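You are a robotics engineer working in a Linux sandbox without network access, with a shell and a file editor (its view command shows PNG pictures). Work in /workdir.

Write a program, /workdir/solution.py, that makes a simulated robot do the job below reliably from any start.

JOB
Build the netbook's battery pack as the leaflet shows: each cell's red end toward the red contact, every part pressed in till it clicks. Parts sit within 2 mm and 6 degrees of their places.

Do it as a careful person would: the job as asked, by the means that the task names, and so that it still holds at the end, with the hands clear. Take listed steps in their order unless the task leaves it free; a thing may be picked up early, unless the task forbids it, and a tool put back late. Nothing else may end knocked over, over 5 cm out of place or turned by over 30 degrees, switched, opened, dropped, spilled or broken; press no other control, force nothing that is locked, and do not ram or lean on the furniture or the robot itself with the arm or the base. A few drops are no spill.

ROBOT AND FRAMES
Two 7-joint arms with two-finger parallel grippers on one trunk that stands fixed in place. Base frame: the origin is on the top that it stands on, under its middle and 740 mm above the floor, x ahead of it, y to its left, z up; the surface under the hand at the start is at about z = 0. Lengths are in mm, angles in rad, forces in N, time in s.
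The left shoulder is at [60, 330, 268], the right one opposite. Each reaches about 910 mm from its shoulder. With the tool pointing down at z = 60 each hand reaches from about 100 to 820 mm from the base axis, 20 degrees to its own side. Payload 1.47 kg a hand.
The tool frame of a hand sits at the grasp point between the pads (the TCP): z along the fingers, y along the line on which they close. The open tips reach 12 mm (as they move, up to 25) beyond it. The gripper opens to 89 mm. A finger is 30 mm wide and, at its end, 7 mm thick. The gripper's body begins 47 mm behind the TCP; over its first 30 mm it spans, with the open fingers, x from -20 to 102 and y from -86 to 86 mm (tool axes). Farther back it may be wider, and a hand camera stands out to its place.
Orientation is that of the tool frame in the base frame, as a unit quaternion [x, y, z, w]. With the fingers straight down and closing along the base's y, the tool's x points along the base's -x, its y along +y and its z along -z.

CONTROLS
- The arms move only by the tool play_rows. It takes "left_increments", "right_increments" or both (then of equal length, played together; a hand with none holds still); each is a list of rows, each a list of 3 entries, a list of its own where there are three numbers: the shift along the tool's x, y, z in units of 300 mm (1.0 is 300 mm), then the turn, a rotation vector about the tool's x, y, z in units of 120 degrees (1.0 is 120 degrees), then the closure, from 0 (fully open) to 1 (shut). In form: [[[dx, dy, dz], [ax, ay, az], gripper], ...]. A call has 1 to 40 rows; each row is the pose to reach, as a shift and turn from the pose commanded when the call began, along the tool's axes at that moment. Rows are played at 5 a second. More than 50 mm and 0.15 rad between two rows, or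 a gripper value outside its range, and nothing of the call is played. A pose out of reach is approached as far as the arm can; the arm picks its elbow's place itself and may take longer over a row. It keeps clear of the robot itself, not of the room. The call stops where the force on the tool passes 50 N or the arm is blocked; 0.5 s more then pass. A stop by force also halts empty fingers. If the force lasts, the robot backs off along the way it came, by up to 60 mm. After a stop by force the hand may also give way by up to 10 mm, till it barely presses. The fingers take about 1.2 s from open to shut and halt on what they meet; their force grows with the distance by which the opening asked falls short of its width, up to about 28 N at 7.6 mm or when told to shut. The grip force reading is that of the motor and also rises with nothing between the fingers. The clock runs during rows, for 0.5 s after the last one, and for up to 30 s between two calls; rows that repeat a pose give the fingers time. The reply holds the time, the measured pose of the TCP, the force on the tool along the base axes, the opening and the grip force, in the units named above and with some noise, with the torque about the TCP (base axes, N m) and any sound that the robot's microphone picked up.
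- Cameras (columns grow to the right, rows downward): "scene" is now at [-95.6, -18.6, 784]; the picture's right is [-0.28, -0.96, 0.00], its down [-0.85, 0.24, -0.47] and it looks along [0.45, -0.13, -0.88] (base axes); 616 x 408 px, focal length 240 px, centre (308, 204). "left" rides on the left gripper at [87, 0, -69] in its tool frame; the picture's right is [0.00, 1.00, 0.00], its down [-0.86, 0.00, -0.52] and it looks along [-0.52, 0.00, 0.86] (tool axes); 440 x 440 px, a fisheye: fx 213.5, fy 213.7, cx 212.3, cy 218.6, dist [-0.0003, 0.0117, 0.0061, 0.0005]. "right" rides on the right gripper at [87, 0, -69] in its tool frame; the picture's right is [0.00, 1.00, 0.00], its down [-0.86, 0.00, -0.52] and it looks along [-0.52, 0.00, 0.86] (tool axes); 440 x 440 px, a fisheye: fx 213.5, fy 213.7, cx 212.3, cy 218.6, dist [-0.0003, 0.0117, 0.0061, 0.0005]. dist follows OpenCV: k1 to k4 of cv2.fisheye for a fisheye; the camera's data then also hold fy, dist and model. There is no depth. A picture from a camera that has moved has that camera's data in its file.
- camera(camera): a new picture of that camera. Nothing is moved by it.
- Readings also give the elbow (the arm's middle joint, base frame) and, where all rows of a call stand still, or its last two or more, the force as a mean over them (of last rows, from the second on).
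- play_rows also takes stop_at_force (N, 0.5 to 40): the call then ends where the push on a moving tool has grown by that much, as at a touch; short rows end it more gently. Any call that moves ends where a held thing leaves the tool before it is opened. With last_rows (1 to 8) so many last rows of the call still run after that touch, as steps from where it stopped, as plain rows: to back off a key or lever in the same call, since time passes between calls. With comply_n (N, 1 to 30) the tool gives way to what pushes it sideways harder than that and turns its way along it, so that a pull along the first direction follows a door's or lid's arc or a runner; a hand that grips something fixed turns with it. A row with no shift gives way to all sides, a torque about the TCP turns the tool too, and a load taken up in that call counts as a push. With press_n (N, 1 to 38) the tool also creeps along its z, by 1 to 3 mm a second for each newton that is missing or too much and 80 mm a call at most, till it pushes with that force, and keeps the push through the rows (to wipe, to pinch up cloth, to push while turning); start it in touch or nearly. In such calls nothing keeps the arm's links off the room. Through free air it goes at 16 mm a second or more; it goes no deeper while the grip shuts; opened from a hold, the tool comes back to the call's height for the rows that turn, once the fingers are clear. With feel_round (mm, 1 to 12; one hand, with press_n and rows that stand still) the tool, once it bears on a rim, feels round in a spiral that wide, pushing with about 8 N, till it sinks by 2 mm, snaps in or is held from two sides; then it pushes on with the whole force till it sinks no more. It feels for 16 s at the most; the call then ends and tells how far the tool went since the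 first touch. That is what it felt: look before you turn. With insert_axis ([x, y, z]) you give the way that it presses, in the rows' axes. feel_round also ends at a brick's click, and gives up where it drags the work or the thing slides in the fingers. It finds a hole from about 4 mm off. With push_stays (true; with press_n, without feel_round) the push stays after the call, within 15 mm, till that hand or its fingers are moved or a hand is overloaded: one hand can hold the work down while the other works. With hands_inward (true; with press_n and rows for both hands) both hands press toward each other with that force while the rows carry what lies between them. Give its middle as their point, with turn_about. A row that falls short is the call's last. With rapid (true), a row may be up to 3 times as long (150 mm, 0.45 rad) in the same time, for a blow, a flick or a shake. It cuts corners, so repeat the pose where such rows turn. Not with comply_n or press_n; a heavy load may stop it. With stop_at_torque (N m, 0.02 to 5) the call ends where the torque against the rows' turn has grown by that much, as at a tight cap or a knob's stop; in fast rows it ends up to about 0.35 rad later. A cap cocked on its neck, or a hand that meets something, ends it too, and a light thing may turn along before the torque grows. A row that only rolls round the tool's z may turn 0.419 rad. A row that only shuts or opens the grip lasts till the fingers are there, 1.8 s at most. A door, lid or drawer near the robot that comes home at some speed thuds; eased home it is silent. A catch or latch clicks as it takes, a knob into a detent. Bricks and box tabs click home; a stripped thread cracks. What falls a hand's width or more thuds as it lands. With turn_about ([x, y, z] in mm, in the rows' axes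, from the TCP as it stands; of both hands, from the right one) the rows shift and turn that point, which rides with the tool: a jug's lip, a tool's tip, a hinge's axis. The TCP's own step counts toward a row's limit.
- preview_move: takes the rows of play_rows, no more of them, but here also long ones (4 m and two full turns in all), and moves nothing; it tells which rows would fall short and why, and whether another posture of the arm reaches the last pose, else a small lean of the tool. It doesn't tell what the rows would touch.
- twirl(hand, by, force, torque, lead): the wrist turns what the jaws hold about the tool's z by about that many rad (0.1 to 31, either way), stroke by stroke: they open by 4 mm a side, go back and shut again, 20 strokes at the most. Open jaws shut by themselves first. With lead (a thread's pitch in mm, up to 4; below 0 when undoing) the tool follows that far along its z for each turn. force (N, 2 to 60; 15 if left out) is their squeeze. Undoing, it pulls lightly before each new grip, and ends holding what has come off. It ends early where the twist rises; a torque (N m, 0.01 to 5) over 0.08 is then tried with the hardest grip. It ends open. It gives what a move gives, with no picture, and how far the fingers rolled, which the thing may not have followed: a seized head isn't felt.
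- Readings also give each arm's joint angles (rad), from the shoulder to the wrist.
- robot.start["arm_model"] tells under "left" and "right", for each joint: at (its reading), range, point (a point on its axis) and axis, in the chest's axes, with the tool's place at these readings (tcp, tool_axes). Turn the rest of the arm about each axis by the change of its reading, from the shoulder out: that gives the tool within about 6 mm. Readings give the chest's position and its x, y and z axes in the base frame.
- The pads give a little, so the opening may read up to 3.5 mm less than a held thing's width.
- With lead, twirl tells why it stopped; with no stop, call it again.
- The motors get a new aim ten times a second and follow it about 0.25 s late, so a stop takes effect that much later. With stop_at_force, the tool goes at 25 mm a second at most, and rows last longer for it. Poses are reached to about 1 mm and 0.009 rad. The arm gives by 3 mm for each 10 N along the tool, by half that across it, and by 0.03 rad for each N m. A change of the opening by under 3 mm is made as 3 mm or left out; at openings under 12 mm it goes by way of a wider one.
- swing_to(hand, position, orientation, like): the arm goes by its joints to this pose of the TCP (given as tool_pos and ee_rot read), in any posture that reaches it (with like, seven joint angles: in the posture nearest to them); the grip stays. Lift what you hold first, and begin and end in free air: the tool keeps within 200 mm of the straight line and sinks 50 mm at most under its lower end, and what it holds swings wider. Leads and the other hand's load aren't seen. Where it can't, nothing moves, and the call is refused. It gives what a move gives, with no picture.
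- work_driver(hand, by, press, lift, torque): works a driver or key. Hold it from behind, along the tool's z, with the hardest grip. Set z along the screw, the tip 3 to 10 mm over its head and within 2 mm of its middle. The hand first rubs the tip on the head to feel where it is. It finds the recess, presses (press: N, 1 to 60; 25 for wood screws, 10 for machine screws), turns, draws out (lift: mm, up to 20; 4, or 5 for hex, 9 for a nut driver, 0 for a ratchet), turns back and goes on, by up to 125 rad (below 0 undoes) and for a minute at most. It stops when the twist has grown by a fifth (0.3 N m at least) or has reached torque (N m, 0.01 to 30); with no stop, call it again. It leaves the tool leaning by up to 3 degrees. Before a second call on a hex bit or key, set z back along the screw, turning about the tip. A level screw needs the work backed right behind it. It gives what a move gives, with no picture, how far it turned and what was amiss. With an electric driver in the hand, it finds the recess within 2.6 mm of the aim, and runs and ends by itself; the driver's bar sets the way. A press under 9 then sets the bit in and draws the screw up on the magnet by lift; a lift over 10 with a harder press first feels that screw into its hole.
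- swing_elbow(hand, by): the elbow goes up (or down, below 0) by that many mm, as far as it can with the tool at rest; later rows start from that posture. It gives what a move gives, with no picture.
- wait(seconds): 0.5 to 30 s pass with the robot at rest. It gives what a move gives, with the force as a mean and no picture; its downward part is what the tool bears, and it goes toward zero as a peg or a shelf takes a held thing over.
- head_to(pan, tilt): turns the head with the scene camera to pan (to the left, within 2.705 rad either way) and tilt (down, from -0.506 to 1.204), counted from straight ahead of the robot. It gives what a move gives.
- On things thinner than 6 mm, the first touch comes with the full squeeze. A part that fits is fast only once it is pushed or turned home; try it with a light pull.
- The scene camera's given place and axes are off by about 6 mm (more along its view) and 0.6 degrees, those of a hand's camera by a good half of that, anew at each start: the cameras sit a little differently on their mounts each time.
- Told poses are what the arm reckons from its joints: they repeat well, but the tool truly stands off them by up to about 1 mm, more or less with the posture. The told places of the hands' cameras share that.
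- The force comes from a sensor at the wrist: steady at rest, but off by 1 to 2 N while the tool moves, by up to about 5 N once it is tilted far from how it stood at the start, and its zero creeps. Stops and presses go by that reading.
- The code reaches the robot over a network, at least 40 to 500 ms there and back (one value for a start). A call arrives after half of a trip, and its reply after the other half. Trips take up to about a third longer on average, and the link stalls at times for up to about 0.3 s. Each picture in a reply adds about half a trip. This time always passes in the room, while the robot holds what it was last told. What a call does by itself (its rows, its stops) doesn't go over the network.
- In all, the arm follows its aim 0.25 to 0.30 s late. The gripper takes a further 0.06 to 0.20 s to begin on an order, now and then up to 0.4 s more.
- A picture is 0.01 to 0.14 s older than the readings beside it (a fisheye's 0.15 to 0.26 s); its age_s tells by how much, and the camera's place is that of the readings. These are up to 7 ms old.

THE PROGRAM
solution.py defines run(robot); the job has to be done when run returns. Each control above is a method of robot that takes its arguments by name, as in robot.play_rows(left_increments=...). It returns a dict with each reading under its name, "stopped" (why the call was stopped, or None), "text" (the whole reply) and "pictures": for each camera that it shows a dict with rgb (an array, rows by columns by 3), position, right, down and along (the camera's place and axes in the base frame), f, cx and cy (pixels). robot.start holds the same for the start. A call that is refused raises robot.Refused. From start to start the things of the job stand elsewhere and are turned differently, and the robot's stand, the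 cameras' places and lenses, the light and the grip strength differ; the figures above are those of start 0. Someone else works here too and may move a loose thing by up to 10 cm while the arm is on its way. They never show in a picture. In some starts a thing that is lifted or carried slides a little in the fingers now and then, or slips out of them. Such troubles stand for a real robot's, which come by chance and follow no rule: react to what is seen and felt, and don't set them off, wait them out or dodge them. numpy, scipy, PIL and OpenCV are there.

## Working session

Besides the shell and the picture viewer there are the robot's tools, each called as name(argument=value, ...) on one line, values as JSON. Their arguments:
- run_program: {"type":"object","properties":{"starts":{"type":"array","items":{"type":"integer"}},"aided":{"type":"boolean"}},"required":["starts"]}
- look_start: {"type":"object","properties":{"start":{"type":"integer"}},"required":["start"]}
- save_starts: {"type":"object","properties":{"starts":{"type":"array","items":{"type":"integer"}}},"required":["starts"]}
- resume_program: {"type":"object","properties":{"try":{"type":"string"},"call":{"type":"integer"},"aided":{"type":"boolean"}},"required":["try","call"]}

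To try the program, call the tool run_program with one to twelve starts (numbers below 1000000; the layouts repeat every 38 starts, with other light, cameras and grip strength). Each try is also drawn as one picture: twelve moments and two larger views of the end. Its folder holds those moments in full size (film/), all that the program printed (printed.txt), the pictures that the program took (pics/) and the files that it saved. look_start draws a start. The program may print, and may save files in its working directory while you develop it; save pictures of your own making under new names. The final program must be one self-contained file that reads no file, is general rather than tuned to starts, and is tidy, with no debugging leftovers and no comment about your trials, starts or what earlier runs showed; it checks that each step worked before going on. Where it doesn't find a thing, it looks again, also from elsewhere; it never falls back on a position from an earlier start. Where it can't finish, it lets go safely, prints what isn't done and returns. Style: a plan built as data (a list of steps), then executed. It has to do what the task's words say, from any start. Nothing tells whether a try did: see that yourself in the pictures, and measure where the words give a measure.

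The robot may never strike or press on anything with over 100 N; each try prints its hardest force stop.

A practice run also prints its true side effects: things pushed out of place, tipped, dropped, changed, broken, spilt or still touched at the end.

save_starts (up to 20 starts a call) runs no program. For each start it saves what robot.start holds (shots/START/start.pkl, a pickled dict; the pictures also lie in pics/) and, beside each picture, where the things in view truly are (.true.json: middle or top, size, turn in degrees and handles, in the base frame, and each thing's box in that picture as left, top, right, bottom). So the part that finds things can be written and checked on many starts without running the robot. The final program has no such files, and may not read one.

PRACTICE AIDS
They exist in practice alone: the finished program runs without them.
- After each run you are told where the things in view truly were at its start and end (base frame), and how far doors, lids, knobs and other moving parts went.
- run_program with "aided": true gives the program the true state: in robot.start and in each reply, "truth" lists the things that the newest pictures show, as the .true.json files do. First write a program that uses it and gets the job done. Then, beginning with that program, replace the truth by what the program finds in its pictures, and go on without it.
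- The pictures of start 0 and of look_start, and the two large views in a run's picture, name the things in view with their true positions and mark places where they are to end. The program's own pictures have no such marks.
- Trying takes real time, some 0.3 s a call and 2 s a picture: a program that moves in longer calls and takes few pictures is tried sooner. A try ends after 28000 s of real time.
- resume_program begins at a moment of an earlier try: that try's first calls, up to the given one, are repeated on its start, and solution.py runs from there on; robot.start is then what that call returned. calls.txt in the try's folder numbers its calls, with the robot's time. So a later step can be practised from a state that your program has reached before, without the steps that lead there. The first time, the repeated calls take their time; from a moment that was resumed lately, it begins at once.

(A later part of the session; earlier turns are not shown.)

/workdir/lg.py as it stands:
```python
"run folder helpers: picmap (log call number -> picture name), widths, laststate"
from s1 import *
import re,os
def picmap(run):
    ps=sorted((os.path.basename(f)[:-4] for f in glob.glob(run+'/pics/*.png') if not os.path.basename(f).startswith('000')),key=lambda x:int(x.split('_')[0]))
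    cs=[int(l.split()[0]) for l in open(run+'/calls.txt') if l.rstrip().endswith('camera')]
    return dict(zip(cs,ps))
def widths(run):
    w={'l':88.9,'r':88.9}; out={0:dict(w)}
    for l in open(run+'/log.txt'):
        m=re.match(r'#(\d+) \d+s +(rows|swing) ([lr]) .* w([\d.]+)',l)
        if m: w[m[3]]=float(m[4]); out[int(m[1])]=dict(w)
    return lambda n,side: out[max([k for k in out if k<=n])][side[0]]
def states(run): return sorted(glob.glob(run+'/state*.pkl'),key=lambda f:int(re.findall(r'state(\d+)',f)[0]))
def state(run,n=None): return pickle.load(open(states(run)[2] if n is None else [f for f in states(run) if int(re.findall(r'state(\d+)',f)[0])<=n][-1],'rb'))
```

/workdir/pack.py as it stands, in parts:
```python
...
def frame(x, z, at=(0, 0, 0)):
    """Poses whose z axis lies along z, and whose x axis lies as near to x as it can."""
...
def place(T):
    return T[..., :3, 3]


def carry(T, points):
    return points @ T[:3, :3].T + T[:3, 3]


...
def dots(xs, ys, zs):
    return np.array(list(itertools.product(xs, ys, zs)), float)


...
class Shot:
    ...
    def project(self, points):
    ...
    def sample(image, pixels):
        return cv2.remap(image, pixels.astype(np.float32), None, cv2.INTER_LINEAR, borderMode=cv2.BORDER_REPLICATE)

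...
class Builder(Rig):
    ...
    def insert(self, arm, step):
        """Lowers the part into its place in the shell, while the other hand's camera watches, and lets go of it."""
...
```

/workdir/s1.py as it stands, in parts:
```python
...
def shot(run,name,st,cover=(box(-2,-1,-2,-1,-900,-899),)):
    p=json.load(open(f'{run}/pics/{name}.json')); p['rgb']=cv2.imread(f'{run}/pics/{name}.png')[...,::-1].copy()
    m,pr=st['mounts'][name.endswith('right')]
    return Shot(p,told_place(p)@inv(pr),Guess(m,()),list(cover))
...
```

View /tmp/a.png

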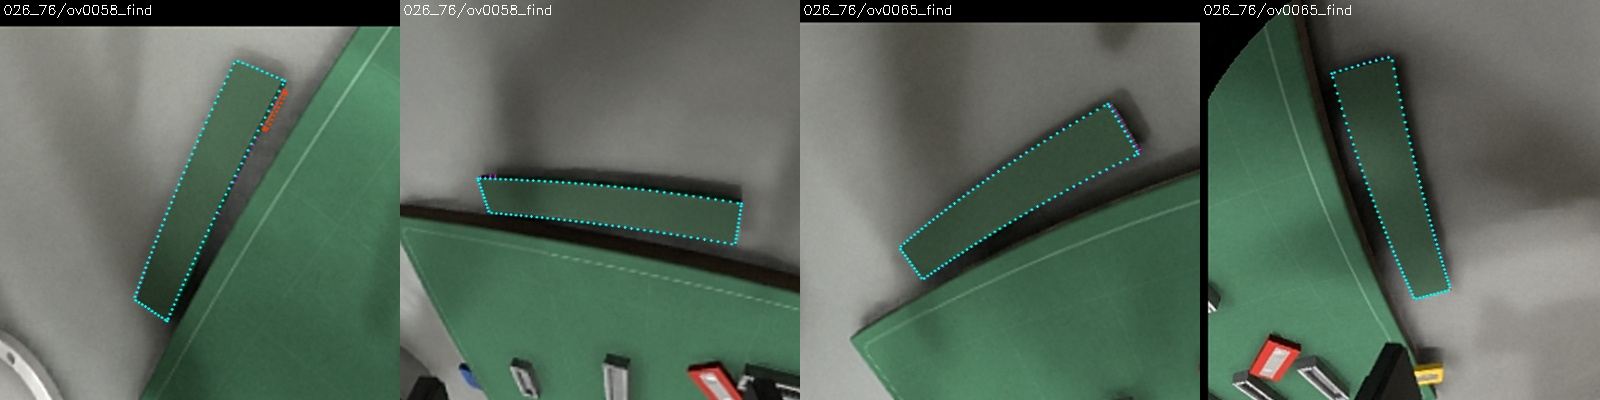

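```bash
cd /workdir/runs; grep -n "===== black" 026_start77/log.txt | head -5; awk '/===== black/{f=1} f' 026_start77/log.txt | head -120 | cut -c1-210
```

```text
139:#142 237s ===== black contact cpu 103
165:#167 278s ===== black contact cpu 114
184:#184 301s ===== black contact cpu 116
225:#221 346s ===== black contact cpu 118
234:#228 356s ===== black contact cpu 123
#142 237s ===== black contact cpu 103
#142 237s locate left 
#143 244s    swing r [330.0, -330.0, 428.0] q[0.0, -0.6, 0.0, 2.0, -0.0, 1.8, 0.0] dq0.00 w44.1 
#144 246s    swing l [438.0, 233.0, 89.0] q[0.2, 0.3, 0.0, 2.0, 0.1, 1.3, -0.9] dq0.01 w0.0 
#147 250s    swing l [401.0, 197.0, 88.0] q[0.2, -0.1, 0.0, 2.6, 0.8, 0.7, 0.0] dq0.02 w0.0 
#149 251s   find black contact 0.46 [481.7, 209.3, 14.8] x[-0.23, 0.97, -0.01] z[0.97, 0.23, 0.0] err[-0.3, 0.3, -0.2] true yaw8.0 tilt90 2s
#149 251s pick left 
#149 251s find_top left 
#150 257s    swing l [437.0, 291.0, 89.0] q[0.1, -0.1, 0.0, 2.6, -0.0, 0.6, -0.9] dq0.04 w0.0 
#152 258s   find_top sup [0.45] moved [-0.3, -0.0, -0.3, -0.0, 0.1, 0.0] err[-0.5, -0.0, -0.2] true yaw8.0 tilt90
#152 258s   sag -0.02 bottom dir 13 eye [4.0, 150.0, 0.0]
#153 260s    swing l [437.0, 291.0, 89.0] q[0.1, -0.1, 0.0, 2.6, -0.0, 0.6, -0.9] dq0.04 w0.0 
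#155 261s   find_top sup [0.45] moved [-0.2, -0.0, -0.3, -0.0, -0.0, 0.0] err[-0.5, 0.1, -0.2] true yaw8.0 tilt90
#155 261s   sag -0.05 bottom dir 13 eye [4.0, 150.0, 0.0]
#156 263s    swing l [484.0, 260.0, 84.0] q[0.2, 0.1, 0.0, 2.4, -0.0, 0.7, -1.4] dq0.01 w0.0 
#158 264s   find_top sup [0.63] moved [0.1, -0.0, -0.2, 0.0, -0.2, -0.0] err[-0.5, 0.3, -0.2] true yaw8.0 tilt90
#158 264s   sag -0.28 bottom dir 13 eye [-37.0, 145.0, -6.0]
#159 266s    rows l n1 d[0.0, 0.0, 0.0] a[-0.0, -0.0, -0.0] feel None -> [483.5, 261.0, 84.1] F[0.1, -0.4, 0.5] w50.3 
#160 268s    swing l [444.0, 261.0, 234.0] q[0.2, -0.3, -0.0, 2.3, -0.0, 1.1, -1.4] dq0.01 w50.7 
#161 270s    swing l [487.0, 211.0, 77.0] q[-0.4, 0.2, 0.7, 2.3, -0.2, 0.7, -2.5] dq0.02 w50.7 
#163 271s   pick sup [0.61, 0.36, 0.57] moved [0.2, 0.3, -0.3, 0.1, -0.0, 0.1] err[0.1, 0.2, 0.1] true yaw8.0 tilt90 lens[-0.0, -0.1, -0.3, 0.0, -0.0, 0.0] lens[-0.1, -0.2, -0.2, 0.0, -0.0, -0.0]
#163 271s close_on left w41.0 gap5 cost2.5 tool [0.0, 22.0, -6.0] x[0.0, 0.0, 1.0] z[0.0, -1.0, 0.0]
#164 273s    rows l n2 d[-0.4, -0.2, 26.8] a[0.3, -0.2, 0.2] feel 6 -> [488.0, 211.0, 50.0] F[0.5, -0.3, 0.3] w50.7 
#165 274s    rows l n3 d[0.4, -0.0, 12.9] a[-0.3, 0.0, 0.1] feel 4 -> [488.1, 211.0, 36.9] F[-0.1, -0.1, 0.6] w50.3 
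#166 276s    rows l n1 d[0.0, -0.0, -0.0] a[-0.0, 0.0, -0.0] feel None -> [488.2, 210.6, 37.2] F[0.2, 0.0, 0.3] w40.6 
#167 278s    rows l n6 d[-0.4, -0.2, -45.0] a[-0.0, -0.0, -0.0] feel None -> [487.3, 210.5, 82.6] F[0.3, -0.2, 0.3] w40.6 
#167 278s ===== black contact cpu 114
#167 278s hand_over left 
#167 278s present left 
#168 280s    swing l [488.0, 211.0, 153.0] q[-0.4, 0.0, 0.7, 2.3, -0.0, 0.9, -2.6] dq0.03 w40.6 
#169 283s    swing l [400.0, 25.0, 91.0] q[0.5, 0.1, 0.0, 2.5, 1.5, 0.7, -2.3] dq0.02 w40.6 
#170 284s    rows r n1 d[0.0, 0.0, -0.0] a[0.0, 0.0, 0.0] feel None -> [330.2, -330.0, 428.1] F[0.3, 0.0, 0.5] w34.7 
#171 287s    swing r [498.0, -234.0, 122.0] q[-0.0, 0.0, 0.0, 2.5, 1.4, 0.7, -0.6] dq0.02 w34.7 
#172 288s    swing r [399.0, -37.0, 122.0] q[0.5, 0.0, 0.0, 2.5, 1.4, 0.7, -0.6] dq0.23 w34.7 
#176 291s   gauge sup [0.53, 0.11] moved [-0.1, 0.4, -0.4, -1.9, -0.3, -0.4] err[-0.6, 0.5, -0.1] true yaw89.0 tilt135 lens[-0.1, -0.0, -0.0, -0.0, -0.0, -0.0] lens[0.3, -0.2, 0.1, 0.0, 0.0, -0.0]
#176 291s   gauge sup [0.53, 0.12] moved [-0.1, 0.3, -0.3, -1.9, -0.3, -0.4] err[-0.6, 0.4, -0.1] true yaw89.0 tilt135 lens[-0.1, -0.1, -0.0, 0.0, -0.0, -0.0] lens[0.4, -0.2, 0.1, 0.0, 0.0, -0.0]
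#177 293s    rows r n1 d[0.0, -0.0, 0.0] a[-0.0, 0.0, -0.0] feel None -> [400.0, -36.9, 121.8] F[0.2, 0.2, 0.1] w14.8 
#177 293s close_on right w5.0 gap5.0 cost0.5 tool [0.0, 0.0, 29.0] x[1.0, 0.0, 0.0] z[0.0, 0.0, -1.0]
#178 294s    rows r n1 d[-0.9, -1.6, 17.0] a[-2.0, 0.3, 0.4] feel 6 -> [398.6, -23.7, 110.9] F[-0.2, 0.0, 0.1] w14.8 
#179 295s    rows r n1 d[0.3, -0.0, -0.0] a[-0.0, -0.1, -0.0] feel 6 -> [398.4, -24.0, 110.7] F[-0.2, 0.1, 0.0] w14.8 
#180 296s    rows r n1 d[0.4, -0.2, 0.0] a[0.0, -0.0, -0.1] feel 6 -> [399.5, -24.1, 110.7] F[-0.2, 0.1, 0.2] w14.8 
#181 297s    rows r n3 d[-0.4, -0.5, 13.6] a[-0.1, -0.0, -0.1] feel 4 -> [398.3, -13.6, 101.6] F[-0.2, 0.2, 0.3] w14.8 
#182 298s    rows r n1 d[0.0, -0.0, 0.0] a[-0.0, -0.0, 0.0] feel None -> [399.4, -13.8, 100.9] F[0.3, -1.1, 0.2] w5.5 
#183 300s    rows l n1 d[0.0, 0.0, -0.0] a[-0.0, -0.0, 0.0] feel None -> [400.0, 25.6, 91.5] F[0.9, 1.9, -1.1] w50.3 
#184 301s    rows l n4 d[0.0, -0.0, -40.0] a[-0.0, -0.0, 0.0] feel None -> [400.1, 53.9, 118.7] F[1.1, 1.6, -1.0] w50.3 
#184 301s ===== black contact cpu 116
#184 301s insert right 
#185 303s    swing l [330.0, 330.0, 428.0] q[0.0, -0.6, 0.0, 2.0, -0.0, 1.8, -0.8] dq0.01 w50.3 
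#186 305s    swing r [399.0, -14.0, 172.0] q[0.3, -0.1, 0.3, 2.5, 1.2, 0.7, -0.4] dq0.01 w5.5 
#187 308s    swing r [335.0, 112.0, 80.0] q[1.0, 0.4, 0.0, 2.0, 0.0, 0.7, -2.1] dq0.06 w5.5 
#188 310s    swing l [330.0, 330.0, 498.0] q[0.0, -0.5, -0.0, 1.7, -0.0, 1.9, -0.8] dq0.00 w50.3 
#189 314s    swing l [429.0, 180.0, 101.0] q[-0.0, 0.1, 0.0, 2.5, 1.2, 1.1, 2.2] dq0.03 w50.3 
#193 317s   gauge sup [0.33, 0.22] moved [0.6, 0.1, 0.1, 0.1, -1.4, -0.3] err[-0.0, -0.2, 0.7] true yaw-90.0 tilt179 body[-0.1, 0.0, 0.0, -0.0, -0.0, -0.0] lens[-0.0, 0.1, 0.2, 0.0, 0.0, 0.0] lens[-0.0, -0.0, 0
#193 317s   gauge sup [0.33, 0.23] moved [0.4, 0.1, 0.0, 0.1, -1.2, -0.3] err[0.2, -0.2, 0.6] true yaw-90.0 tilt179 body[-0.1, 0.0, 0.0, -0.0, -0.0, -0.0] lens[-0.0, 0.1, 0.2, 0.0, 0.0, 0.0] lens[-0.0, 0.0, 0.0
#194 319s    rows r n1 d[0.0, 0.4, 6.2] a[-0.2, -1.2, -0.6] feel 6 -> [335.5, 111.8, 73.5] F[-0.3, -0.2, 0.5] w5.5 
#195 320s    rows r n1 d[0.1, 0.3, -0.3] a[0.3, -0.2, 0.2] feel 6 -> [335.4, 112.2, 73.8] F[-0.1, 0.0, 0.6] w5.5 
#196 321s    rows r n5 d[0.5, -0.3, 14.9] a[-0.2, 0.4, 0.2] feel 7 -> [334.9, 112.4, 58.8] F[-0.2, -0.1, 1.0] w5.5 
#197 322s    rows r n1 d[0.0, 0.0, 0.0] a[0.0, 0.0, 0.0] feel None -> [334.9, 112.7, 59.2] F[0.2, 0.0, 0.7] w12.1 
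#197 322s press right 
#198 324s    rows r n3 d[-0.3, 0.1, -10.5] a[-0.0, 0.0, 0.0] feel None -> [335.5, 112.2, 69.2] F[0.0, 0.0, 0.7] w12.1 
#199 325s    rows r n1 d[0.0, 0.0, 0.0] a[-0.0, 0.0, 0.0] feel None -> [335.5, 112.2, 69.1] F[0.1, -0.1, 0.7] w0.0 
#199 325s push right 
#200 326s    rows r n1 d[-0.2, -5.4, 4.4] a[0.9, 1.4, 0.4] feel 6 -> [335.8, 107.3, 65.2] F[0.1, 0.0, 0.5] w0.0 
#201 328s    rows r n4 d[0.0, -0.4, 9.0] a[0.1, 0.1, 0.0] feel 3 -> [335.9, 107.0, 57.2] F[0.0, -0.2, 1.1] w0.0 stopped in row 4 (right hand): the force on the tool changed
#202 329s    rows r n1 d[0.1, -0.1, 1.5] a[0.1, 0.1, 0.0] feel None -> [335.8, 106.5, 57.2] F[-0.2, 0.0, 3.1] w0.0 
#203 329s    rows r n1 d[0.0, 0.4, 1.5] a[-0.5, 0.1, 0.0] feel None -> [336.2, 107.0, 57.1] F[-1.7, -2.2, 6.6] w0.0 
#204 330s    rows r n1 d[0.7, -0.5, 1.5] a[0.2, -0.3, 0.1] feel None -> [336.0, 107.1, 57.0] F[0.0, -0.5, 7.2] w0.0 
#205 331s    rows r n1 d[0.2, -0.3, 1.5] a[0.0, 0.1, -0.3] feel None -> [336.1, 107.1, 57.0] F[-1.4, -3.3, 12.0] w0.0 
#206 332s    rows r n1 d[0.5, -0.8, 1.5] a[0.3, 0.1, 0.1] feel None -> [336.1, 107.2, 57.0] F[0.3, -2.2, 12.5] w0.0 
#207 333s    rows r n1 d[0.3, -0.7, 1.5] a[0.2, 0.1, 0.1] feel None -> [336.0, 107.4, 57.0] F[-0.5, -1.5, 15.7] w0.0 
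#208 334s    rows r n1 d[0.3, -0.8, 1.5] a[-0.3, 0.1, -0.2] feel None -> [336.1, 107.1, 56.9] F[-1.3, -0.7, 16.9] w0.0 
#209 335s    rows r n1 d[0.5, -0.3, 1.5] a[0.5, -0.0, -0.1] feel None -> [336.2, 107.1, 56.9] F[-0.5, -1.2, 18.0] w0.0 
#210 336s    rows r n1 d[0.5, -0.4, 1.5] a[0.2, -0.1, 0.2] feel None -> [336.0, 107.4, 56.9] F[-1.4, -1.1, 21.1] w0.0 
#211 336s    rows r n1 d[0.4, -0.7, 1.5] a[-0.2, 0.2, -0.1] feel None -> [336.0, 107.2, 56.8] F[-0.1, -1.9, 22.2] w0.0 
#212 337s    rows r n1 d[0.2, -0.6, 1.5] a[0.3, 0.2, -0.1] feel None -> [336.2, 107.3, 56.8] F[-0.8, -1.8, 25.7] w0.0 
#213 338s    rows r n1 d[0.5, -0.7, 1.5] a[-0.0, -0.1, -0.1] feel None -> [336.1, 107.1, 56.7] F[0.2, -0.9, 25.9] w0.0 
#214 339s    rows r n1 d[0.3, -0.4, 1.5] a[0.3, 0.1, 0.1] feel None -> [336.1, 107.2, 56.7] F[-0.4, -3.4, 30.2] w0.0 
#215 340s    rows r n1 d[0.4, -0.9, 1.5] a[0.0, 0.1, 0.1] feel None -> [336.1, 107.2, 56.7] F[-0.8, -2.0, 31.4] w0.0 
#216 341s    rows r n1 d[0.4, -0.6, 1.5] a[-0.0, -0.0, 0.1] feel None -> [336.1, 107.3, 56.7] F[-0.3, -1.7, 33.8] w0.0 
#217 342s    rows r n1 d[0.4, -0.7, 1.5] a[0.2, 0.1, 0.1] feel None -> [336.1, 107.5, 56.7] F[-0.4, -2.5, 35.8] w0.0 
#218 342s    rows r n1 d[0.4, -1.0, 1.5] a[-0.1, 0.0, -0.2] feel None -> [336.1, 107.2, 56.6] F[0.3, -0.7, 37.3] w0.0 
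#219 343s    rows r n1 d[0.3, -0.4, 1.5] a[0.5, 0.1, -0.2] feel None -> [336.0, 107.4, 56.6] F[-0.4, -1.0, 39.5] w0.0 
#220 344s    rows r n1 d[0.3, -0.7, 1.5] a[-0.1, 0.2, -0.2] feel None -> [336.2, 107.4, 56.6] F[-0.5, -0.6, 40.8] w0.0 
#221 346s    rows r n6 d[-6.7, 10.3, -63.5] a[-0.0, 0.0, 0.0] feel None -> [336.8, 108.0, 92.4] F[0.1, 0.1, 0.3] w0.0 
#221 346s SETBACK press the black contact did not click
#221 346s back_off 
#221 346s ===== black contact cpu 118
#221 346s locate left 
#222 349s    swing r [330.0, -330.0, 428.0] q[0.0, -0.6, 0.0, 2.0, -0.0, 1.8, -0.8] dq0.02 w0.0 
#223 351s    swing l [416.0, 98.0, 98.0] q[0.4, -0.0, 0.0, 2.5, 0.9, 0.6, 2.3] dq0.25 w50.3 
#226 355s    swing l [287.0, 77.0, 94.0] q[1.0, 0.1, 0.0, 2.3, -0.3, 1.1, 1.2] dq0.06 w50.3 
#228 356s   find black contact 0.41 [335.7, 112.0, 24.2] x[-1.0, 0.01, -0.01] z[0.01, -0.08, -1.0] err[-0.3, -1.0, 0.2] true yaw-90.0 tilt180 2s
#228 356s pick left 
#228 356s SETBACK pick there is no room for the fingers at the black contact
#228 356s back_off 
#228 356s ===== black contact cpu 123
#228 356s take_stock 
#229 361s    swing l [330.0, 330.0, 428.0] q[0.0, -0.6, 0.0, 2.0, -0.0, 1.8, 0.0] dq0.00 w50.3 
#230 363s    swing l [382.0, 348.0, 169.0] q[-0.1, -0.4, 0.0, 2.6, -0.0, 0.9, -0.1] dq0.01 w50.3 
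#233 368s    swing l [220.0, 302.0, 223.0] q[-0.2, -0.8, 0.0, 2.7, 0.3, 1.7, 2.4] dq0.01 w50.3 
#236 372s    swing l [188.0, 87.0, 169.0] q[0.3, -0.8, 0.7, 2.7, 0.5, 1.1, 2.2] dq0.01 w50.3 
#239 376s    swing l [408.0, 87.0, 169.0] q[0.6, -0.1, 0.0, 2.3, -0.0, 0.9, 2.2] dq0.05 w50.3 
#242 380s    swing l [330.0, 330.0, 428.0] q[0.0, -0.6, 0.0, 2.0, -0.0, 1.8, 0.8] dq0.01 w50.3 
#243 382s    swing r [381.0, -335.0, 169.0] q[-0.0, -0.4, 0.0, 2.6, -0.0, 0.9, -0.0] dq0.01 w0.0 
#246 388s    swing r [222.0, -294.0, 223.0] q[-0.2, -0.8, 0.0, 2.7, 0.3, 1.6, 2.4] dq0.03 w0.0 
#249 391s    swing r [190.0, -75.0, 169.0] q[0.4, -0.8, 0.7, 2.7, 0.5, 1.1, 2.2] dq0.01 w0.0 
#252 395s    swing r [410.0, -75.0, 169.0] q[0.6, -0.0, 0.0, 2.3, -0.0, 0.9, 2.2] dq0.05 w0.0 
#255 400s    swing r [330.0, -330.0, 428.0] q[0.0, -0.6, 0.0, 2.0, -0.0, 1.8, 0.8] dq0.01 w0.0 
#255 400s   find lid 0.72 [440.0, 4.8, 19.7] x[-0.0, -1.0, -0.0] z[-0.0, -0.0, 1.0] err[0.0, -0.2, 0.7] true yaw-90.0 tilt0 4s
#255 400s   find cell 0.86 [466.3, -188.5, 20.8] x[-0.3, 0.95, -0.0] z[-0.0, 0.0, 1.0] err[0.3, 0.5, -0.2] true yaw108.0 tilt11 6s
#255 400s   find cell 0.80 [294.0, -324.3, 21.0] x[-0.37, -0.93, 0.0] z[0.0, 0.0, 1.0] err[0.0, -1.3, 0.0] true yaw-112.0 tilt11 6s
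#255 400s   find cell 0.80 [236.9, -309.3, 21.0] x[0.21, -0.98, 0.0] z[-0.0, 0.0, 1.0] err[0.9, -0.3, 0.0] true yaw-78.0 tilt4 6s
#255 400s   find cell 0.80 [400.1, -201.2, 20.9] x[-0.32, 0.95, -0.0] z[-0.0, 0.0, 1.0] err[0.1, -0.2, -0.1] true yaw109.0 tilt166 6s
#255 400s   find cell 0.78 [451.5, -364.4, 20.9] x[-0.49, 0.87, 0.0] z[0.0, -0.0, 1.0] err[-0.5, -0.4, -0.1] true yaw119.0 tilt11 6s
#255 400s   find cell 0.74 [136.9, -42.1, 9.2] x[0.87, -0.5, 0.0] z[-0.0, 0.0, 1.0] err[-0.1, -0.1, 0.2] true yaw-30.0 tilt52 6s
#255 400s   find yellow contact 0.58 [348.3, 360.4, 14.6] x[-0.82, 0.57, 0.0] z[0.57, 0.82, -0.0] err[0.3, 0.4, -0.4] true yaw52.0 tilt90 7s
#255 400s   find yellow contact 0.56 [430.5, 202.0, 15.1] x[-0.97, 0.24, 0.0] z[0.24, 0.97, -0.0] err[0.5, -0.0, 0.1] true yaw74.0 tilt90 7s
#255 400s   find red contact 0.79 [454.5, 377.4, 14.5] x[0.76, 0.65, -0.0] z[0.65, -0.76, 0.0] err[-0.5, 0.4, -0.5] true yaw49.0 tilt90 3s
#255 400s   find black contact 0.31 [335.8, 112.5, 21.6] x[1.0, -0.03, 0.0] z[-0.0, -0.0, 1.0] err[-0.2, -0.5, -2.4] true yaw-90.0 tilt180 5s
#255 400s locate left 
```

```bash
cd /workdir; cat s1.py | head -30; grep -h "sag " runs/026_*/log.txt | awk '{print $4}' | tr '\n' ' '; echo; cat > /tmp/v.py <<'E'
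import sys; sys.path.insert(0,'/workdir')
from lg import *
run='runs/026_start77'; pm=picmap(run); st=state(run,149)
at=frame([-0.23,0.97,0],[0.97,0.23,0],[481.7,209.3,14.7]); ims=[]
for c in (146,149,152,155,158,163):
    s=shot(run,pm[c],st); face=2.1*np.sign(carry(inv(at),place(s.camera))[1])
    P=carry(at,dots(np.arange(-26,26,.1),[face],np.arange(-14,14,.1))).reshape(520,280,3)
    ims.append(np.clip(s.sample(s.rgb,s.project(P)),0,255).astype(np.uint8))
cv2.imwrite('/tmp/a.png',np.hstack(ims)[...,::-1])
E
python /tmp/v.py
```

```text
from vd import *
import json
def shot(run,name,st,cover=(box(-2,-1,-2,-1,-900,-899),)):
    p=json.load(open(f'{run}/pics/{name}.json')); p['rgb']=cv2.imread(f'{run}/pics/{name}.png')[...,::-1].copy()
    m,pr=st['mounts'][name.endswith('right')]
    return Shot(p,told_place(p)@inv(pr),Guess(m,()),list(cover))
def rect(s,T,y,k=8):
    P=np.stack(np.meshgrid(np.arange(-26,26,1/k),y,np.arange(-14,14,1/k),indexing='ij'),-1)[:,0]
    return s.sample(s.rgb,s.project(carry(T,P))).transpose(1,0,2)[::-1]
if __name__=='__main__':
    run='runs/020_start2'; st=pickle.load(open(run+'/state256.pkl','rb'))
    T=frame((-0.97,0.25,0),(0.25,0.97,0),(415.2,147.1,14.7)); S=[shot(run,n,st) for n in('279_left','282_left','286_left')]
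    g=Guess(T,(2,2,2,3,3,3),BLACK.shape); adjust([g],S,(),(2,1,1)); print(g.pose)
    up=np.sign(g.pose[2,1]); ims=[]
    for s in S:
        print(carry(inv(g.pose),place(s.camera)))
        for w,h in ((17,4.5),):
            m=Guess(g.pose,(2,.01,2,.01,1,.01),{'grey':[corners(box(-w,w,up*2,up*2.05,-h,h))]}); adjust([m],[s],(),(2,1,1)); print('strip',carry(inv(g.pose),place(m.pose)))
            P,N=s.outline(m,'grey',()); miss,clear,_=s.edges('grey',P,N,1.5); L=carry(inv(m.pose),P); print([round(float(np.median(miss[q])),2) for q in (L[:,2]>h-.1,L[:,2]<-h+.1,L[:,0]>w-.1,L[:,0]<-w+.1)])
        ims.append(rect(s,g.pose,up*2))
    im=np.hstack(ims).clip(0,255).astype(np.uint8).copy()
    for z in(9.5,0,-9.5): cv2.line(im,(0,int((14-z)*8)),(2000,int((14-z)*8)),(255,0,0),1)
    cv2.imwrite('/tmp/a.png',im[...,::-1])
-0.30 0.30 -0.21 0.34 -0.19 0.29 0.30 -0.31 0.23 -0.02 -0.05 -0.28 -0.70 -2.03 0.26 0.21 -0.28 0.25 -0.25 0.23 0.23 0.23 -0.22 -0.24 0.24 -0.25 -0.32 -0.25 -0.18 -0.24 -0.29 0.13 0.09 0.26 -0.34 -0.33 -1.14 -0.36 0.21 -0.28 0.28 
```

View /tmp/a.png

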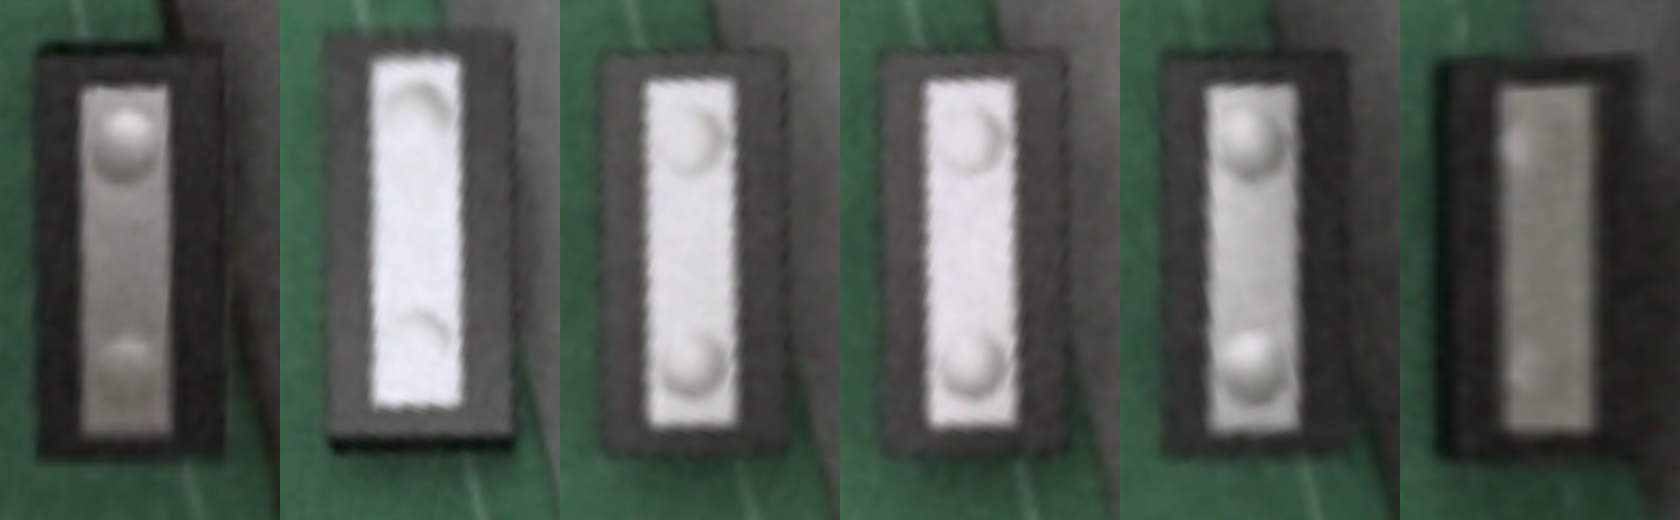

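```bash
cd /workdir/runs; awk '/locate left/{f=1} f' 026_start86/log.txt | head -90 | cut -c1-200
```

```text
#49 78s locate left 
#50 110s    swing l [269.0, 206.0, 91.0] q[0.4, -0.2, 0.0, 2.6, 0.2, 1.1, 1.3] dq0.01 w88.8 
#53 114s    swing l [324.0, 302.0, 99.0] q[-0.2, -0.4, 0.0, 2.9, 0.6, 0.9, 1.9] dq0.01 w88.8 
#55 115s   find protection board 0.60 [283.1, 285.8, 14.9] x[-0.35, 0.91, -0.2] z[0.94, 0.35, -0.06] err[0.1, -1.2, -0.1] true yaw111.0 tilt94 2s
#55 115s pick left 
#56 119s    rows l n1 d[0.0, -0.0, -0.0] a[-0.0, 0.0, 0.0] feel None -> [323.7, 301.9, 98.8] F[0.8, -0.4, 1.0] w28.8 
#57 122s    swing l [532.0, 337.0, 333.0] q[-0.1, -0.5, -0.0, 2.6, -1.1, 0.1, 1.8] dq0.05 w28.8 
#58 125s    swing l [301.0, 249.0, 86.0] q[0.0, -0.0, 0.0, 2.5, -2.8, -0.6, 1.7] dq0.09 w28.8 
#60 126s   pick sup [0.61, 0.74, 0.75] moved [0.6, 0.4, -0.3, 0.0, 0.0, -0.1] err[-0.3, -0.7, 0.2] true yaw111.0 tilt94 lens[-0.5, -0.1, -0.1, 0.0, -0.1, -0.0] lens[-0.3, -0.1, 0.1, 0.0, -0.0, -0.0]
#60 126s close_on left w19.0 gap5 cost2.2 tool [-54.0, 22.2, 0.0] x[-1.0, 0.0, 0.0] z[0.0, -1.0, 0.0]
#61 128s    rows l n1 d[-0.6, 0.2, 24.2] a[-0.1, 0.1, -0.2] feel 6 -> [300.7, 245.3, 62.6] F[0.3, 0.1, 0.3] w28.8 
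#62 129s    rows l n1 d[0.4, -0.1, -0.3] a[-0.0, 0.1, 0.2] feel 6 -> [301.8, 244.7, 62.8] F[0.3, 0.0, 0.4] w28.8 
#63 130s    rows l n1 d[-0.1, 0.3, -0.3] a[0.1, -0.1, -0.1] feel 6 -> [301.2, 244.5, 63.7] F[0.2, -0.1, 0.4] w28.8 
#64 131s    rows l n4 d[-0.5, -0.1, 16.3] a[0.1, -0.3, -0.2] feel 4 -> [301.2, 241.8, 47.4] F[0.4, -0.2, 0.5] w28.8 
#65 133s    rows l n1 d[0.0, 0.0, 0.0] a[0.0, -0.0, -0.0] feel None -> [301.2, 241.7, 47.2] F[0.2, 0.0, 0.4] w19.2 
#66 135s    rows l n6 d[8.8, 2.7, -44.0] a[0.0, -0.0, -0.0] feel None -> [301.0, 241.7, 92.2] F[0.4, -0.2, 0.2] w19.2 
#66 135s ===== protection board cpu 88
#66 135s hand_over left 
#66 135s present left 
#66 135s REFUSED swing_to it found no way there; nothing moved [532.7, 336.2, 333.5] [-0.14, -0.5, 0.04, 2.6, -1.04, 0.11, 1.78]
#67 137s    swing l [261.0, 241.0, 242.0] q[0.0, -0.4, 0.1, 2.4, -2.9, -1.1, 1.9] dq0.06 w19.2 
#67 137s REFUSED swing_to it found no way there; nothing moved [532.7, 336.2, 333.5] [-0.14, -0.5, 0.04, 2.6, -1.04, 0.11, 1.78]
#68 139s    swing l [259.0, 265.0, 350.0] q[-0.2, -0.4, 0.1, 2.1, -2.9, -1.4, 1.9] dq0.03 w19.2 
#68 139s REFUSED swing_to it found no way there; nothing moved [532.7, 336.2, 333.5] [-0.14, -0.5, 0.04, 2.6, -1.04, 0.11, 1.78]
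#68 139s REFUSED swing_to it found no way there; nothing moved [561.7, 146.4, 593.1] [0.12, -0.41, 0.08, 2.09, -1.28, -0.02, 1.84]
#68 139s REFUSED swing_to it found no way there; nothing moved [299.6, 176.6, 906.9] [0.05, -0.82, 0.08, 1.83, -1.14, -0.1, 1.93]
#69 141s    swing l [206.0, 180.0, 350.0] q[0.3, -0.4, 0.2, 2.1, -2.9, -1.5, 1.8] dq0.06 w19.2 
#69 141s REFUSED swing_to it found no way there; nothing moved [537.0, 169.0, 577.8] [0.05, -0.52, 0.08, 2.23, -1.14, -0.1, 1.93]
#69 141s REFUSED swing_to it found no way there; nothing moved [255.6, 119.3, 905.6] [0.26, -0.82, 0.09, 1.84, -1.14, -0.11, 1.92]
#70 143s    swing l [182.0, 180.0, 431.0] q[0.2, -0.8, 0.2, 2.0, -2.8, -1.5, 1.8] dq0.06 w19.2 
#70 143s REFUSED swing_to it found no way there; nothing moved [486.7, 62.6, 577.8] [0.26, -0.52, 0.09, 2.24, -1.14, -0.11, 1.92]
#70 143s REFUSED swing_to it found no way there; nothing moved [452.6, 119.0, 790.6] [0.27, -0.56, 0.1, 1.85, -1.28, 0.15, 1.83]
#70 143s REFUSED swing_to it found no way there; nothing moved [122.3, 185.7, 499.5] [0.18, -1.06, 0.2, 1.94, -2.82, -1.47, 1.78]
#71 145s    swing l [206.0, 180.0, 350.0] q[0.2, -0.5, 0.2, 2.1, -2.8, -1.5, 1.8] dq0.05 w19.2 
#71 145s REFUSED swing_to it found no way there; nothing moved [452.6, 119.0, 790.6] [0.27, -0.56, 0.1, 1.85, -1.28, 0.15, 1.83]
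#72 147s    swing l [182.0, 177.0, 428.0] q[0.2, -0.8, 0.2, 2.0, -2.8, -1.5, 1.8] dq0.04 w19.2 
#72 147s REFUSED swing_to it found no way there; nothing moved [234.1, 174.5, 1002.1] [0.27, -0.71, 0.11, 1.5, -1.29, 0.16, 1.84]
#72 147s REFUSED swing_to it found no way there; nothing moved [309.3, -134.2, 205.7] [1.15, -0.04, 0.0, 2.35, -1.27, 0.45, 0.14]
#72 147s REFUSED swing_to it found no way there; nothing moved [314.2, -145.1, 421.5] [1.15, -0.34, 0.0, 2.25, -1.27, 0.45, 0.14]
#73 149s    swing l [206.0, 179.0, 349.0] q[0.2, -0.5, 0.2, 2.1, -2.8, -1.5, 1.8] dq0.05 w19.2 
#73 149s REFUSED swing_to it found no way there; nothing moved [309.3, -134.2, 205.7] [1.15, -0.04, 0.0, 2.35, -1.27, 0.45, 0.14]
#73 149s REFUSED swing_to it found no way there; nothing moved [309.3, -134.2, 275.7] [1.18, -0.16, 0.0, 2.31, -0.99, 0.54, -0.15]
#74 151s    swing l [182.0, 175.0, 426.0] q[0.1, -0.8, 0.2, 2.0, -2.8, -1.5, 1.8] dq0.03 w19.2 
#74 151s REFUSED swing_to it found no way there; nothing moved [224.6, 134.0, 921.5] [0.21, -0.89, 0.12, 1.82, -1.14, -0.04, 1.93]
#74 151s REFUSED swing_to it found no way there; nothing moved [-30.9, 169.8, 604.1] [0.1, -1.37, 0.25, 1.54, -2.8, -1.48, 1.74]
#75 153s    swing l [206.0, 179.0, 349.0] q[0.1, -0.5, 0.2, 2.1, -2.8, -1.5, 1.8] dq0.03 w19.2 
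#75 153s REFUSED swing_to it found no way there; nothing moved [124.1, 174.5, 491.5] [0.1, -1.07, 0.25, 1.94, -2.8, -1.48, 1.74]
#75 153s REFUSED swing_to it found no way there; nothing moved [89.1, 157.9, 581.0] [0.1, -1.06, 0.27, 1.64, -2.81, -1.48, 1.75]
#75 153s REFUSED swing_to it found no way there; nothing moved [295.3, -299.0, 95.7] [0.56, 0.73, 0.7, 1.82, -1.9, 0.38, 0.09]
#75 153s REFUSED swing_to it found no way there; nothing moved [295.3, -299.0, 165.7] [0.55, 0.56, 0.7, 1.86, -1.58, 0.33, -0.15]
#76 155s    swing l [182.0, 173.0, 424.0] q[0.1, -0.8, 0.3, 2.0, -2.8, -1.5, 1.8] dq0.04 w19.2 
#76 155s REFUSED swing_to it found no way there; nothing moved [295.3, -299.0, 95.7] [0.56, 0.73, 0.7, 1.82, -1.9, 0.38, 0.09]
#76 155s REFUSED swing_to it found no way there; nothing moved [295.3, -299.0, 165.7] [0.55, 0.56, 0.7, 1.86, -1.58, 0.33, -0.15]
#76 155s SETBACK present the hands find no place to meet
#76 155s SETBACK hand_over the hands find no place to meet
#76 155s back_off 
#76 155s ===== protection board cpu 93
#76 155s hand_over left 
#76 155s present left 
#77 157s    swing l [118.0, 140.0, 424.0] q[0.4, -0.8, 0.3, 2.0, -2.8, -1.5, 1.7] dq0.06 w19.2 
#77 157s REFUSED swing_to it found no way there; nothing moved [148.0, 134.4, 977.8] [0.24, -0.87, 0.14, 1.64, -1.24, -0.03, 1.78]
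#78 159s    swing l [205.0, 178.0, 349.0] q[0.1, -0.5, 0.3, 2.1, -2.8, -1.5, 1.8] dq0.01 w19.2 
#78 159s REFUSED swing_to it found no way there; nothing moved [388.9, 27.3, 678.4] [0.33, -0.68, 0.15, 2.19, -1.09, -0.13, 1.84]
#79 161s    swing l [182.0, 174.0, 424.0] q[0.1, -0.8, 0.3, 2.0, -2.8, -1.5, 1.8] dq0.04 w19.2 
#80 162s    swing l [89.0, 159.0, 581.0] q[0.1, -1.1, 0.3, 1.6, -2.8, -1.5, 1.8] dq0.03 w19.2 
#80 162s REFUSED swing_to it found no way there; nothing moved [491.2, 68.5, 577.1] [0.2, -0.52, 0.13, 2.24, -1.12, -0.12, 1.89]
#81 164s    swing l [118.0, 140.0, 424.0] q[0.4, -0.8, 0.3, 2.0, -2.8, -1.5, 1.7] dq0.01 w19.2 
#81 164s REFUSED swing_to it found no way there; nothing moved [308.6, 89.2, 831.4] [0.22, -0.82, 0.14, 1.99, -1.13, -0.11, 1.9]
#82 166s    swing l [205.0, 179.0, 349.0] q[0.1, -0.5, 0.3, 2.1, -2.8, -1.5, 1.8] dq0.03 w19.2 
#82 166s REFUSED swing_to it found no way there; nothing moved [314.2, -145.1, 421.5] [1.15, -0.34, 0.0, 2.25, -1.27, 0.45, 0.14]
#83 168s    swing l [237.0, -85.0, 510.0] q[0.6, -0.5, 0.1, 2.1, -2.0, -0.5, 1.0] dq0.03 w19.2 
#83 168s REFUSED swing_to it found no way there; nothing moved [309.3, -134.2, 205.7] [1.15, -0.04, 0.0, 2.35, -1.27, 0.45, 0.14]
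#84 170s    swing l [236.0, -86.0, 579.0] q[0.8, -0.4, 0.1, 1.8, -2.5, -0.6, 1.5] dq0.10 w19.2 
#84 170s REFUSED swing_to it found no way there; nothing moved [309.3, -134.2, 205.7] [1.15, -0.04, 0.0, 2.35, -1.27, 0.45, 0.14]
#85 172s    swing l [235.0, -86.0, 650.0] q[0.8, -0.3, 0.1, 1.4, -2.8, -0.8, 1.8] dq0.10 w19.2 
#85 172s REFUSED swing_to it found no way there; nothing moved [309.3, -134.2, 205.7] [1.15, -0.04, 0.0, 2.35, -1.27, 0.45, 0.14]
#86 173s    swing l [235.0, -86.0, 580.0] q[0.7, -0.4, 0.1, 1.8, -2.4, -0.6, 1.4] dq0.05 w19.2 
#86 173s REFUSED swing_to it found no way there; nothing moved [295.3, -299.0, 95.7] [0.56, 0.73, 0.7, 1.82, -1.9, 0.38, 0.09]
#86 173s REFUSED swing_to it found no way there; nothing moved [295.3, -299.0, 165.7] [0.55, 0.56, 0.7, 1.86, -1.58, 0.33, -0.15]
#87 175s    swing l [197.0, 13.0, 611.0] q[0.3, -0.7, 0.1, 1.9, -2.1, -1.0, 1.2] dq0.03 w19.2 
#87 175s REFUSED swing_to it found no way there; nothing moved [295.3, -299.0, 95.7] [0.56, 0.73, 0.7, 1.82, -1.9, 0.38, 0.09]
#87 175s REFUSED swing_to it found no way there; nothing moved [295.3, -299.0, 165.7] [0.55, 0.56, 0.7, 1.86, -1.58, 0.33, -0.15]
#87 175s SETBACK present the hands find no place to meet
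#87 175s SETBACK hand_over the hands find no place to meet
#87 175s back_off 
#87 175s ===== protection board cpu 97
#87 175s hand_over left 
#87 175s present left 
#87 175s REFUSED swing_to it found no way there; nothing moved [480.5, 109.8, 728.2] [0.34, -0.54, 0.07, 1.96, -0.91, 0.19, 1.51]
#88 178s    swing l [197.0, 13.0, 681.0] q[0.4, -0.5, 0.1, 1.5, -2.3, -1.1, 1.5] dq0.03 w19.2 
```

```bash
cd /workdir/runs; awk '/===== right back/{f=1} f' 026_start111/log.txt | head -60 | cut -c1-200
```

```text
#576 1152s ===== right back cell cpu 221
#576 1152s locate right 
#577 1159s    swing l [330.0, 330.0, 428.0] q[-0.0, -0.6, 0.0, 2.0, 0.0, 1.8, -0.0] dq0.01 w0.0 
#578 1161s    swing r [123.0, -194.0, 161.0] q[1.3, -0.7, 0.0, 2.8, -0.1, 1.5, -1.3] dq0.02 w0.0 
#579 1163s    swing r [123.0, -194.0, 91.0] q[1.3, -0.5, 0.0, 2.9, -0.1, 1.2, -1.2] dq0.02 w0.0 
#582 1171s    swing r [123.0, -193.0, 371.0] q[1.3, -0.7, 0.0, 2.2, -0.1, 2.1, -1.3] dq0.03 w0.0 
#583 1177s    swing r [-68.0, -90.0, 502.0] q[2.3, -1.2, 0.0, 2.4, -0.4, 1.2, -2.2] dq2.54 w0.0 
#584 1181s    swing r [-13.0, -148.0, 121.0] q[2.3, -0.6, 0.0, 2.9, -0.4, 1.2, -2.2] dq0.04 w0.0 
#586 1183s   find cell 0.75 [44.2, -182.9, 8.8] x[0.68, -0.73, -0.0] z[0.0, -0.0, 1.0] err[-0.8, 1.1, -0.2] true yaw-47.0 tilt77 0s
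#586 1183s pick right 
#587 1186s    rows r n1 d[-0.0, 0.0, -0.0] a[-0.0, 0.0, -0.0] feel None -> [-13.0, -147.4, 120.9] F[-0.5, 0.4, -0.4] w28.1 
#588 1206s    swing r [-1.0, -158.0, 67.0] q[2.2, -0.2, 0.0, 2.8, -0.3, 1.1, 0.2] dq0.07 w28.1 
#590 1208s   pick sup [0.78, 0.75, 0.65] moved [0.3, -0.2, -0.2, -0.1, -0.2, 0.0] err[-0.7, 0.8, -0.5] true yaw-47.0 tilt77 lens[-0.1, 0.3, -0.1, -0.0, -0.0, -0.0] lens[0.2, 0.0, -0.2, 0.0, 0.0, 0.0]
#590 1208s close_on right w18.0 gap5 cost8.5 tool [-28.9, -6.7, 25.0] x[-0.87, 0.13, -0.48] z[0.5, 0.22, -0.84]
#591 1210s    rows r n1 d[-0.7, -0.3, 20.5] a[-0.0, -0.3, -0.1] feel 6 -> [9.7, -163.3, 50.4] F[-0.4, 0.9, -0.6] w28.1 
#592 1211s    rows r n1 d[0.4, 0.2, -0.1] a[-0.1, -0.1, -0.0] feel 6 -> [9.3, -162.0, 50.4] F[-0.2, 0.7, -0.4] w28.1 
#593 1213s    rows r n5 d[-0.3, -0.2, 20.3] a[0.2, 0.1, -0.2] feel 4 -> [20.3, -166.7, 33.8] F[-0.2, 0.8, -0.2] w28.1 
#594 1215s    rows r n1 d[0.0, 0.0, 0.0] a[-0.0, 0.0, 0.0] feel None -> [20.3, -166.7, 34.0] F[-0.2, 0.8, -0.2] w18.5 
#595 1217s    rows r n6 d[-21.7, 11.3, -37.7] a[0.0, -0.0, -0.0] feel None -> [19.9, -167.7, 78.7] F[-0.2, 0.8, -0.8] w18.5 
#595 1217s ===== right back cell cpu 247
#595 1217s lay_down right 
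#595 1217s SETBACK lay_down the right hand cannot get there
#595 1217s back_off 
#595 1217s ===== right back cell cpu 276
#595 1217s lay_down right 
#595 1217s SETBACK lay_down the right hand cannot get there
#595 1217s back_off 
#595 1217s ===== right back cell cpu 307
#595 1217s lay_down right 
#595 1217s SETBACK lay_down the right hand cannot get there
#595 1217s back_off 
#595 1217s ===== right back cell cpu 338
#595 1217s lay_down right 
#595 1217s SETBACK lay_down the right hand cannot get there
#595 1217s back_off 
#595 1217s ===== right back cell cpu 368
#595 1217s lay_down right 
#595 1217s SETBACK lay_down the right hand cannot get there
#595 1217s back_off 
#595 1217s ===== right back cell cpu 395
#595 1217s lay_down right 
#595 1217s SETBACK lay_down the right hand cannot get there
#595 1217s back_off 
#595 1217s ===== right back cell cpu 420
#595 1217s lay_down right 
#595 1217s SETBACK lay_down the right hand cannot get there
#595 1217s back_off 
#595 1217s ===== right back cell cpu 445
#595 1217s lay_down right 
#595 1217s SETBACK lay_down the right hand cannot get there
#595 1217s back_off 
#595 1217s ===== right back cell cpu 469
#595 1217s lay_down right 
#595 1217s SETBACK lay_down the right hand cannot get there
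#595 1217s back_off 
#595 1217s ===== right back cell cpu 494
#595 1217s lay_down right 
#595 1217s SETBACK lay_down the right hand cannot get there
#595 1217s back_off 
#595 1217s ===== right back cell cpu 516
```

```bash
cd /workdir/runs; for s in 78 80 83 88 89 97 111; do echo == $s; grep -B4 "SETBACK.*cannot get there" 026_start$s/log.txt | grep -v "back_off\|=====" | head -7 | cut -c1-170; done
```

```text
== 78
#424 726s REFUSED swing_to it found no way there; nothing moved [576.5, -194.2, 433.5] [0.12, -0.35, -0.03, 2.29, -1.45, -0.06, -0.88]
#424 726s REFUSED swing_to it found no way there; nothing moved [450.0, -618.6, 298.9] [-0.69, -0.38, -0.03, 2.55, -1.26, 0.13, 0.52]
#425 729s    swing r [202.0, -94.0, 179.0] q[0.9, -0.3, -0.1, 2.5, -2.9, -0.8, -1.1] dq0.05 w18.0 
#425 729s REFUSED swing_to it found no way there; nothing moved [576.5, -194.2, 433.5] [0.12, -0.35, -0.03, 2.29, -1.45, -0.06, -0.88]
#425 729s SETBACK insert the right hand cannot get there
--
#426 732s    swing r [229.0, -65.0, 304.0] q[0.8, -0.6, -0.0, 2.4, -2.9, -0.8, -1.1] dq0.03 w18.0 
== 80
#450 719s REFUSED swing_to it found no way there; nothing moved [366.9, 31.2, 696.3] [0.56, -0.55, 0.08, 2.01, -1.43, -0.07, 0.7]
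#450 719s REFUSED swing_to it found no way there; nothing moved [537.9, -166.1, 253.4] [0.29, -0.23, 0.02, 2.48, -1.02, 0.25, 2.15]
#451 721s    swing r [159.0, -180.0, 238.0] q[0.4, -0.4, 0.2, 2.5, -2.9, -1.2, 2.4] dq0.07 w17.9 
#451 721s REFUSED swing_to it found no way there; nothing moved [416.4, 51.7, 315.4] [0.56, -0.25, 0.08, 2.41, -1.43, -0.07, 0.7]
#451 721s SETBACK insert the right hand cannot get there
--
#454 725s    swing r [159.0, -180.0, 239.0] q[0.4, -0.4, 0.2, 2.5, -2.8, -1.3, 2.3] dq0.03 w17.9 
== 83
#678 1450s    swing r [236.0, -340.0, 194.0] q[0.4, -0.3, -0.1, 2.5, 2.9, -1.1, 0.9] dq0.05 w18.2 
#678 1450s REFUSED swing_to it found no way there; nothing moved [523.7, -225.4, 296.8] [0.48, -0.39, -0.07, 2.58, 1.41, -0.08, 0.01]
#679 1452s    swing r [233.0, -294.0, 194.0] q[0.6, -0.3, -0.1, 2.5, 2.9, -1.1, 0.9] dq0.02 w18.2 
#679 1452s REFUSED swing_to it found no way there; nothing moved [533.4, -255.1, 404.3] [0.5, -0.49, -0.05, 2.48, 1.45, -0.27, -0.02]
#679 1452s SETBACK insert the right hand cannot get there
--
#681 1456s    swing r [273.0, -275.0, 378.0] q[0.6, -0.9, -0.1, 2.3, 2.9, -1.1, 0.9] dq0.01 w18.2 
== 88
#253 446s hand_over left 
#253 446s present left 
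#254 448s    swing l [330.0, -95.0, 201.0] q[1.3, 0.0, 0.0, 2.2, -1.0, 0.9, 2.0] dq0.27 w40.5 
#255 450s    rows r n1 d[0.0, -0.0, 0.0] a[0.0, -0.0, -0.0] feel None -> [329.9, -329.8, 428.2] F[-0.2, 0.4, -0.9] w34.9 
#255 450s SETBACK hand_over the right hand cannot get there
== 89
#404 769s REFUSED swing_to it found no way there; nothing moved [365.2, 20.5, 322.0] [1.38, -0.55, -0.35, 2.66, 1.15, -0.11, -0.01]
#404 769s REFUSED swing_to it found no way there; nothing moved [399.5, -66.4, 663.8] [1.38, -0.85, -0.35, 2.26, 1.15, -0.11, -0.01]
#404 769s REFUSED swing_to it found no way there; nothing moved [401.3, -27.0, 243.3] [0.73, -0.31, 0.0, 2.46, -0.01, 0.6, 2.31]
#404 769s REFUSED swing_to it found no way there; nothing moved [141.1, 93.7, 256.5] [1.59, -0.54, -0.2, 2.75, 0.76, 0.2, -2.23]
#404 769s SETBACK insert the right hand cannot get there
--
#406 774s REFUSED swing_to it found no way there; nothing moved [386.3, -8.2, 423.2] [1.42, -0.7, -0.34, 2.61, 1.18, -0.3, -0.03]
== 97
#578 962s REFUSED swing_to it found no way there; nothing moved [345.8, -116.7, 73.3] [0.64, -0.08, 0.0, 2.65, 0.0, 0.58, -0.93]
#578 962s REFUSED swing_to it found no way there; nothing moved [386.4, 8.1, 298.8] [0.58, -0.42, 0.04, 2.6, -1.37, -0.06, 0.73]
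#578 962s REFUSED swing_to it found no way there; nothing moved [348.1, -9.8, 667.7] [0.58, -0.72, 0.04, 2.2, -1.37, -0.06, 0.73]
#578 962s REFUSED swing_to it found no way there; nothing moved [407.1, -71.0, 235.2] [0.64, -0.38, 0.0, 2.55, 0.0, 0.58, -0.93]
#578 962s SETBACK insert the right hand cannot get there
== 111
#483 954s    swing r [319.0, -193.0, 192.0] q[0.8, -0.6, -0.1, 2.7, 2.7, -0.5, -0.4] dq0.01 w18.2 
#483 954s REFUSED swing_to it found no way there; nothing moved [295.7, 25.7, 73.7] [0.99, 0.12, 0.0, 2.4, -0.01, 0.62, -0.57]
#483 954s REFUSED swing_to it found no way there; nothing moved [421.3, -2.7, 433.1] [0.9, -0.54, -0.04, 2.45, 1.35, 0.07, -0.5]
#483 954s REFUSED swing_to it found no way there; nothing moved [336.1, -119.0, 794.7] [0.9, -0.84, -0.04, 2.05, 1.35, 0.07, -0.5]
#483 954s SETBACK insert the right hand cannot get there
--
#483 954s REFUSED swing_to it found no way there; nothing moved [331.5, 79.9, 637.7] [0.99, -0.48, 0.0, 1.9, -0.01, 0.62, -0.57]
```

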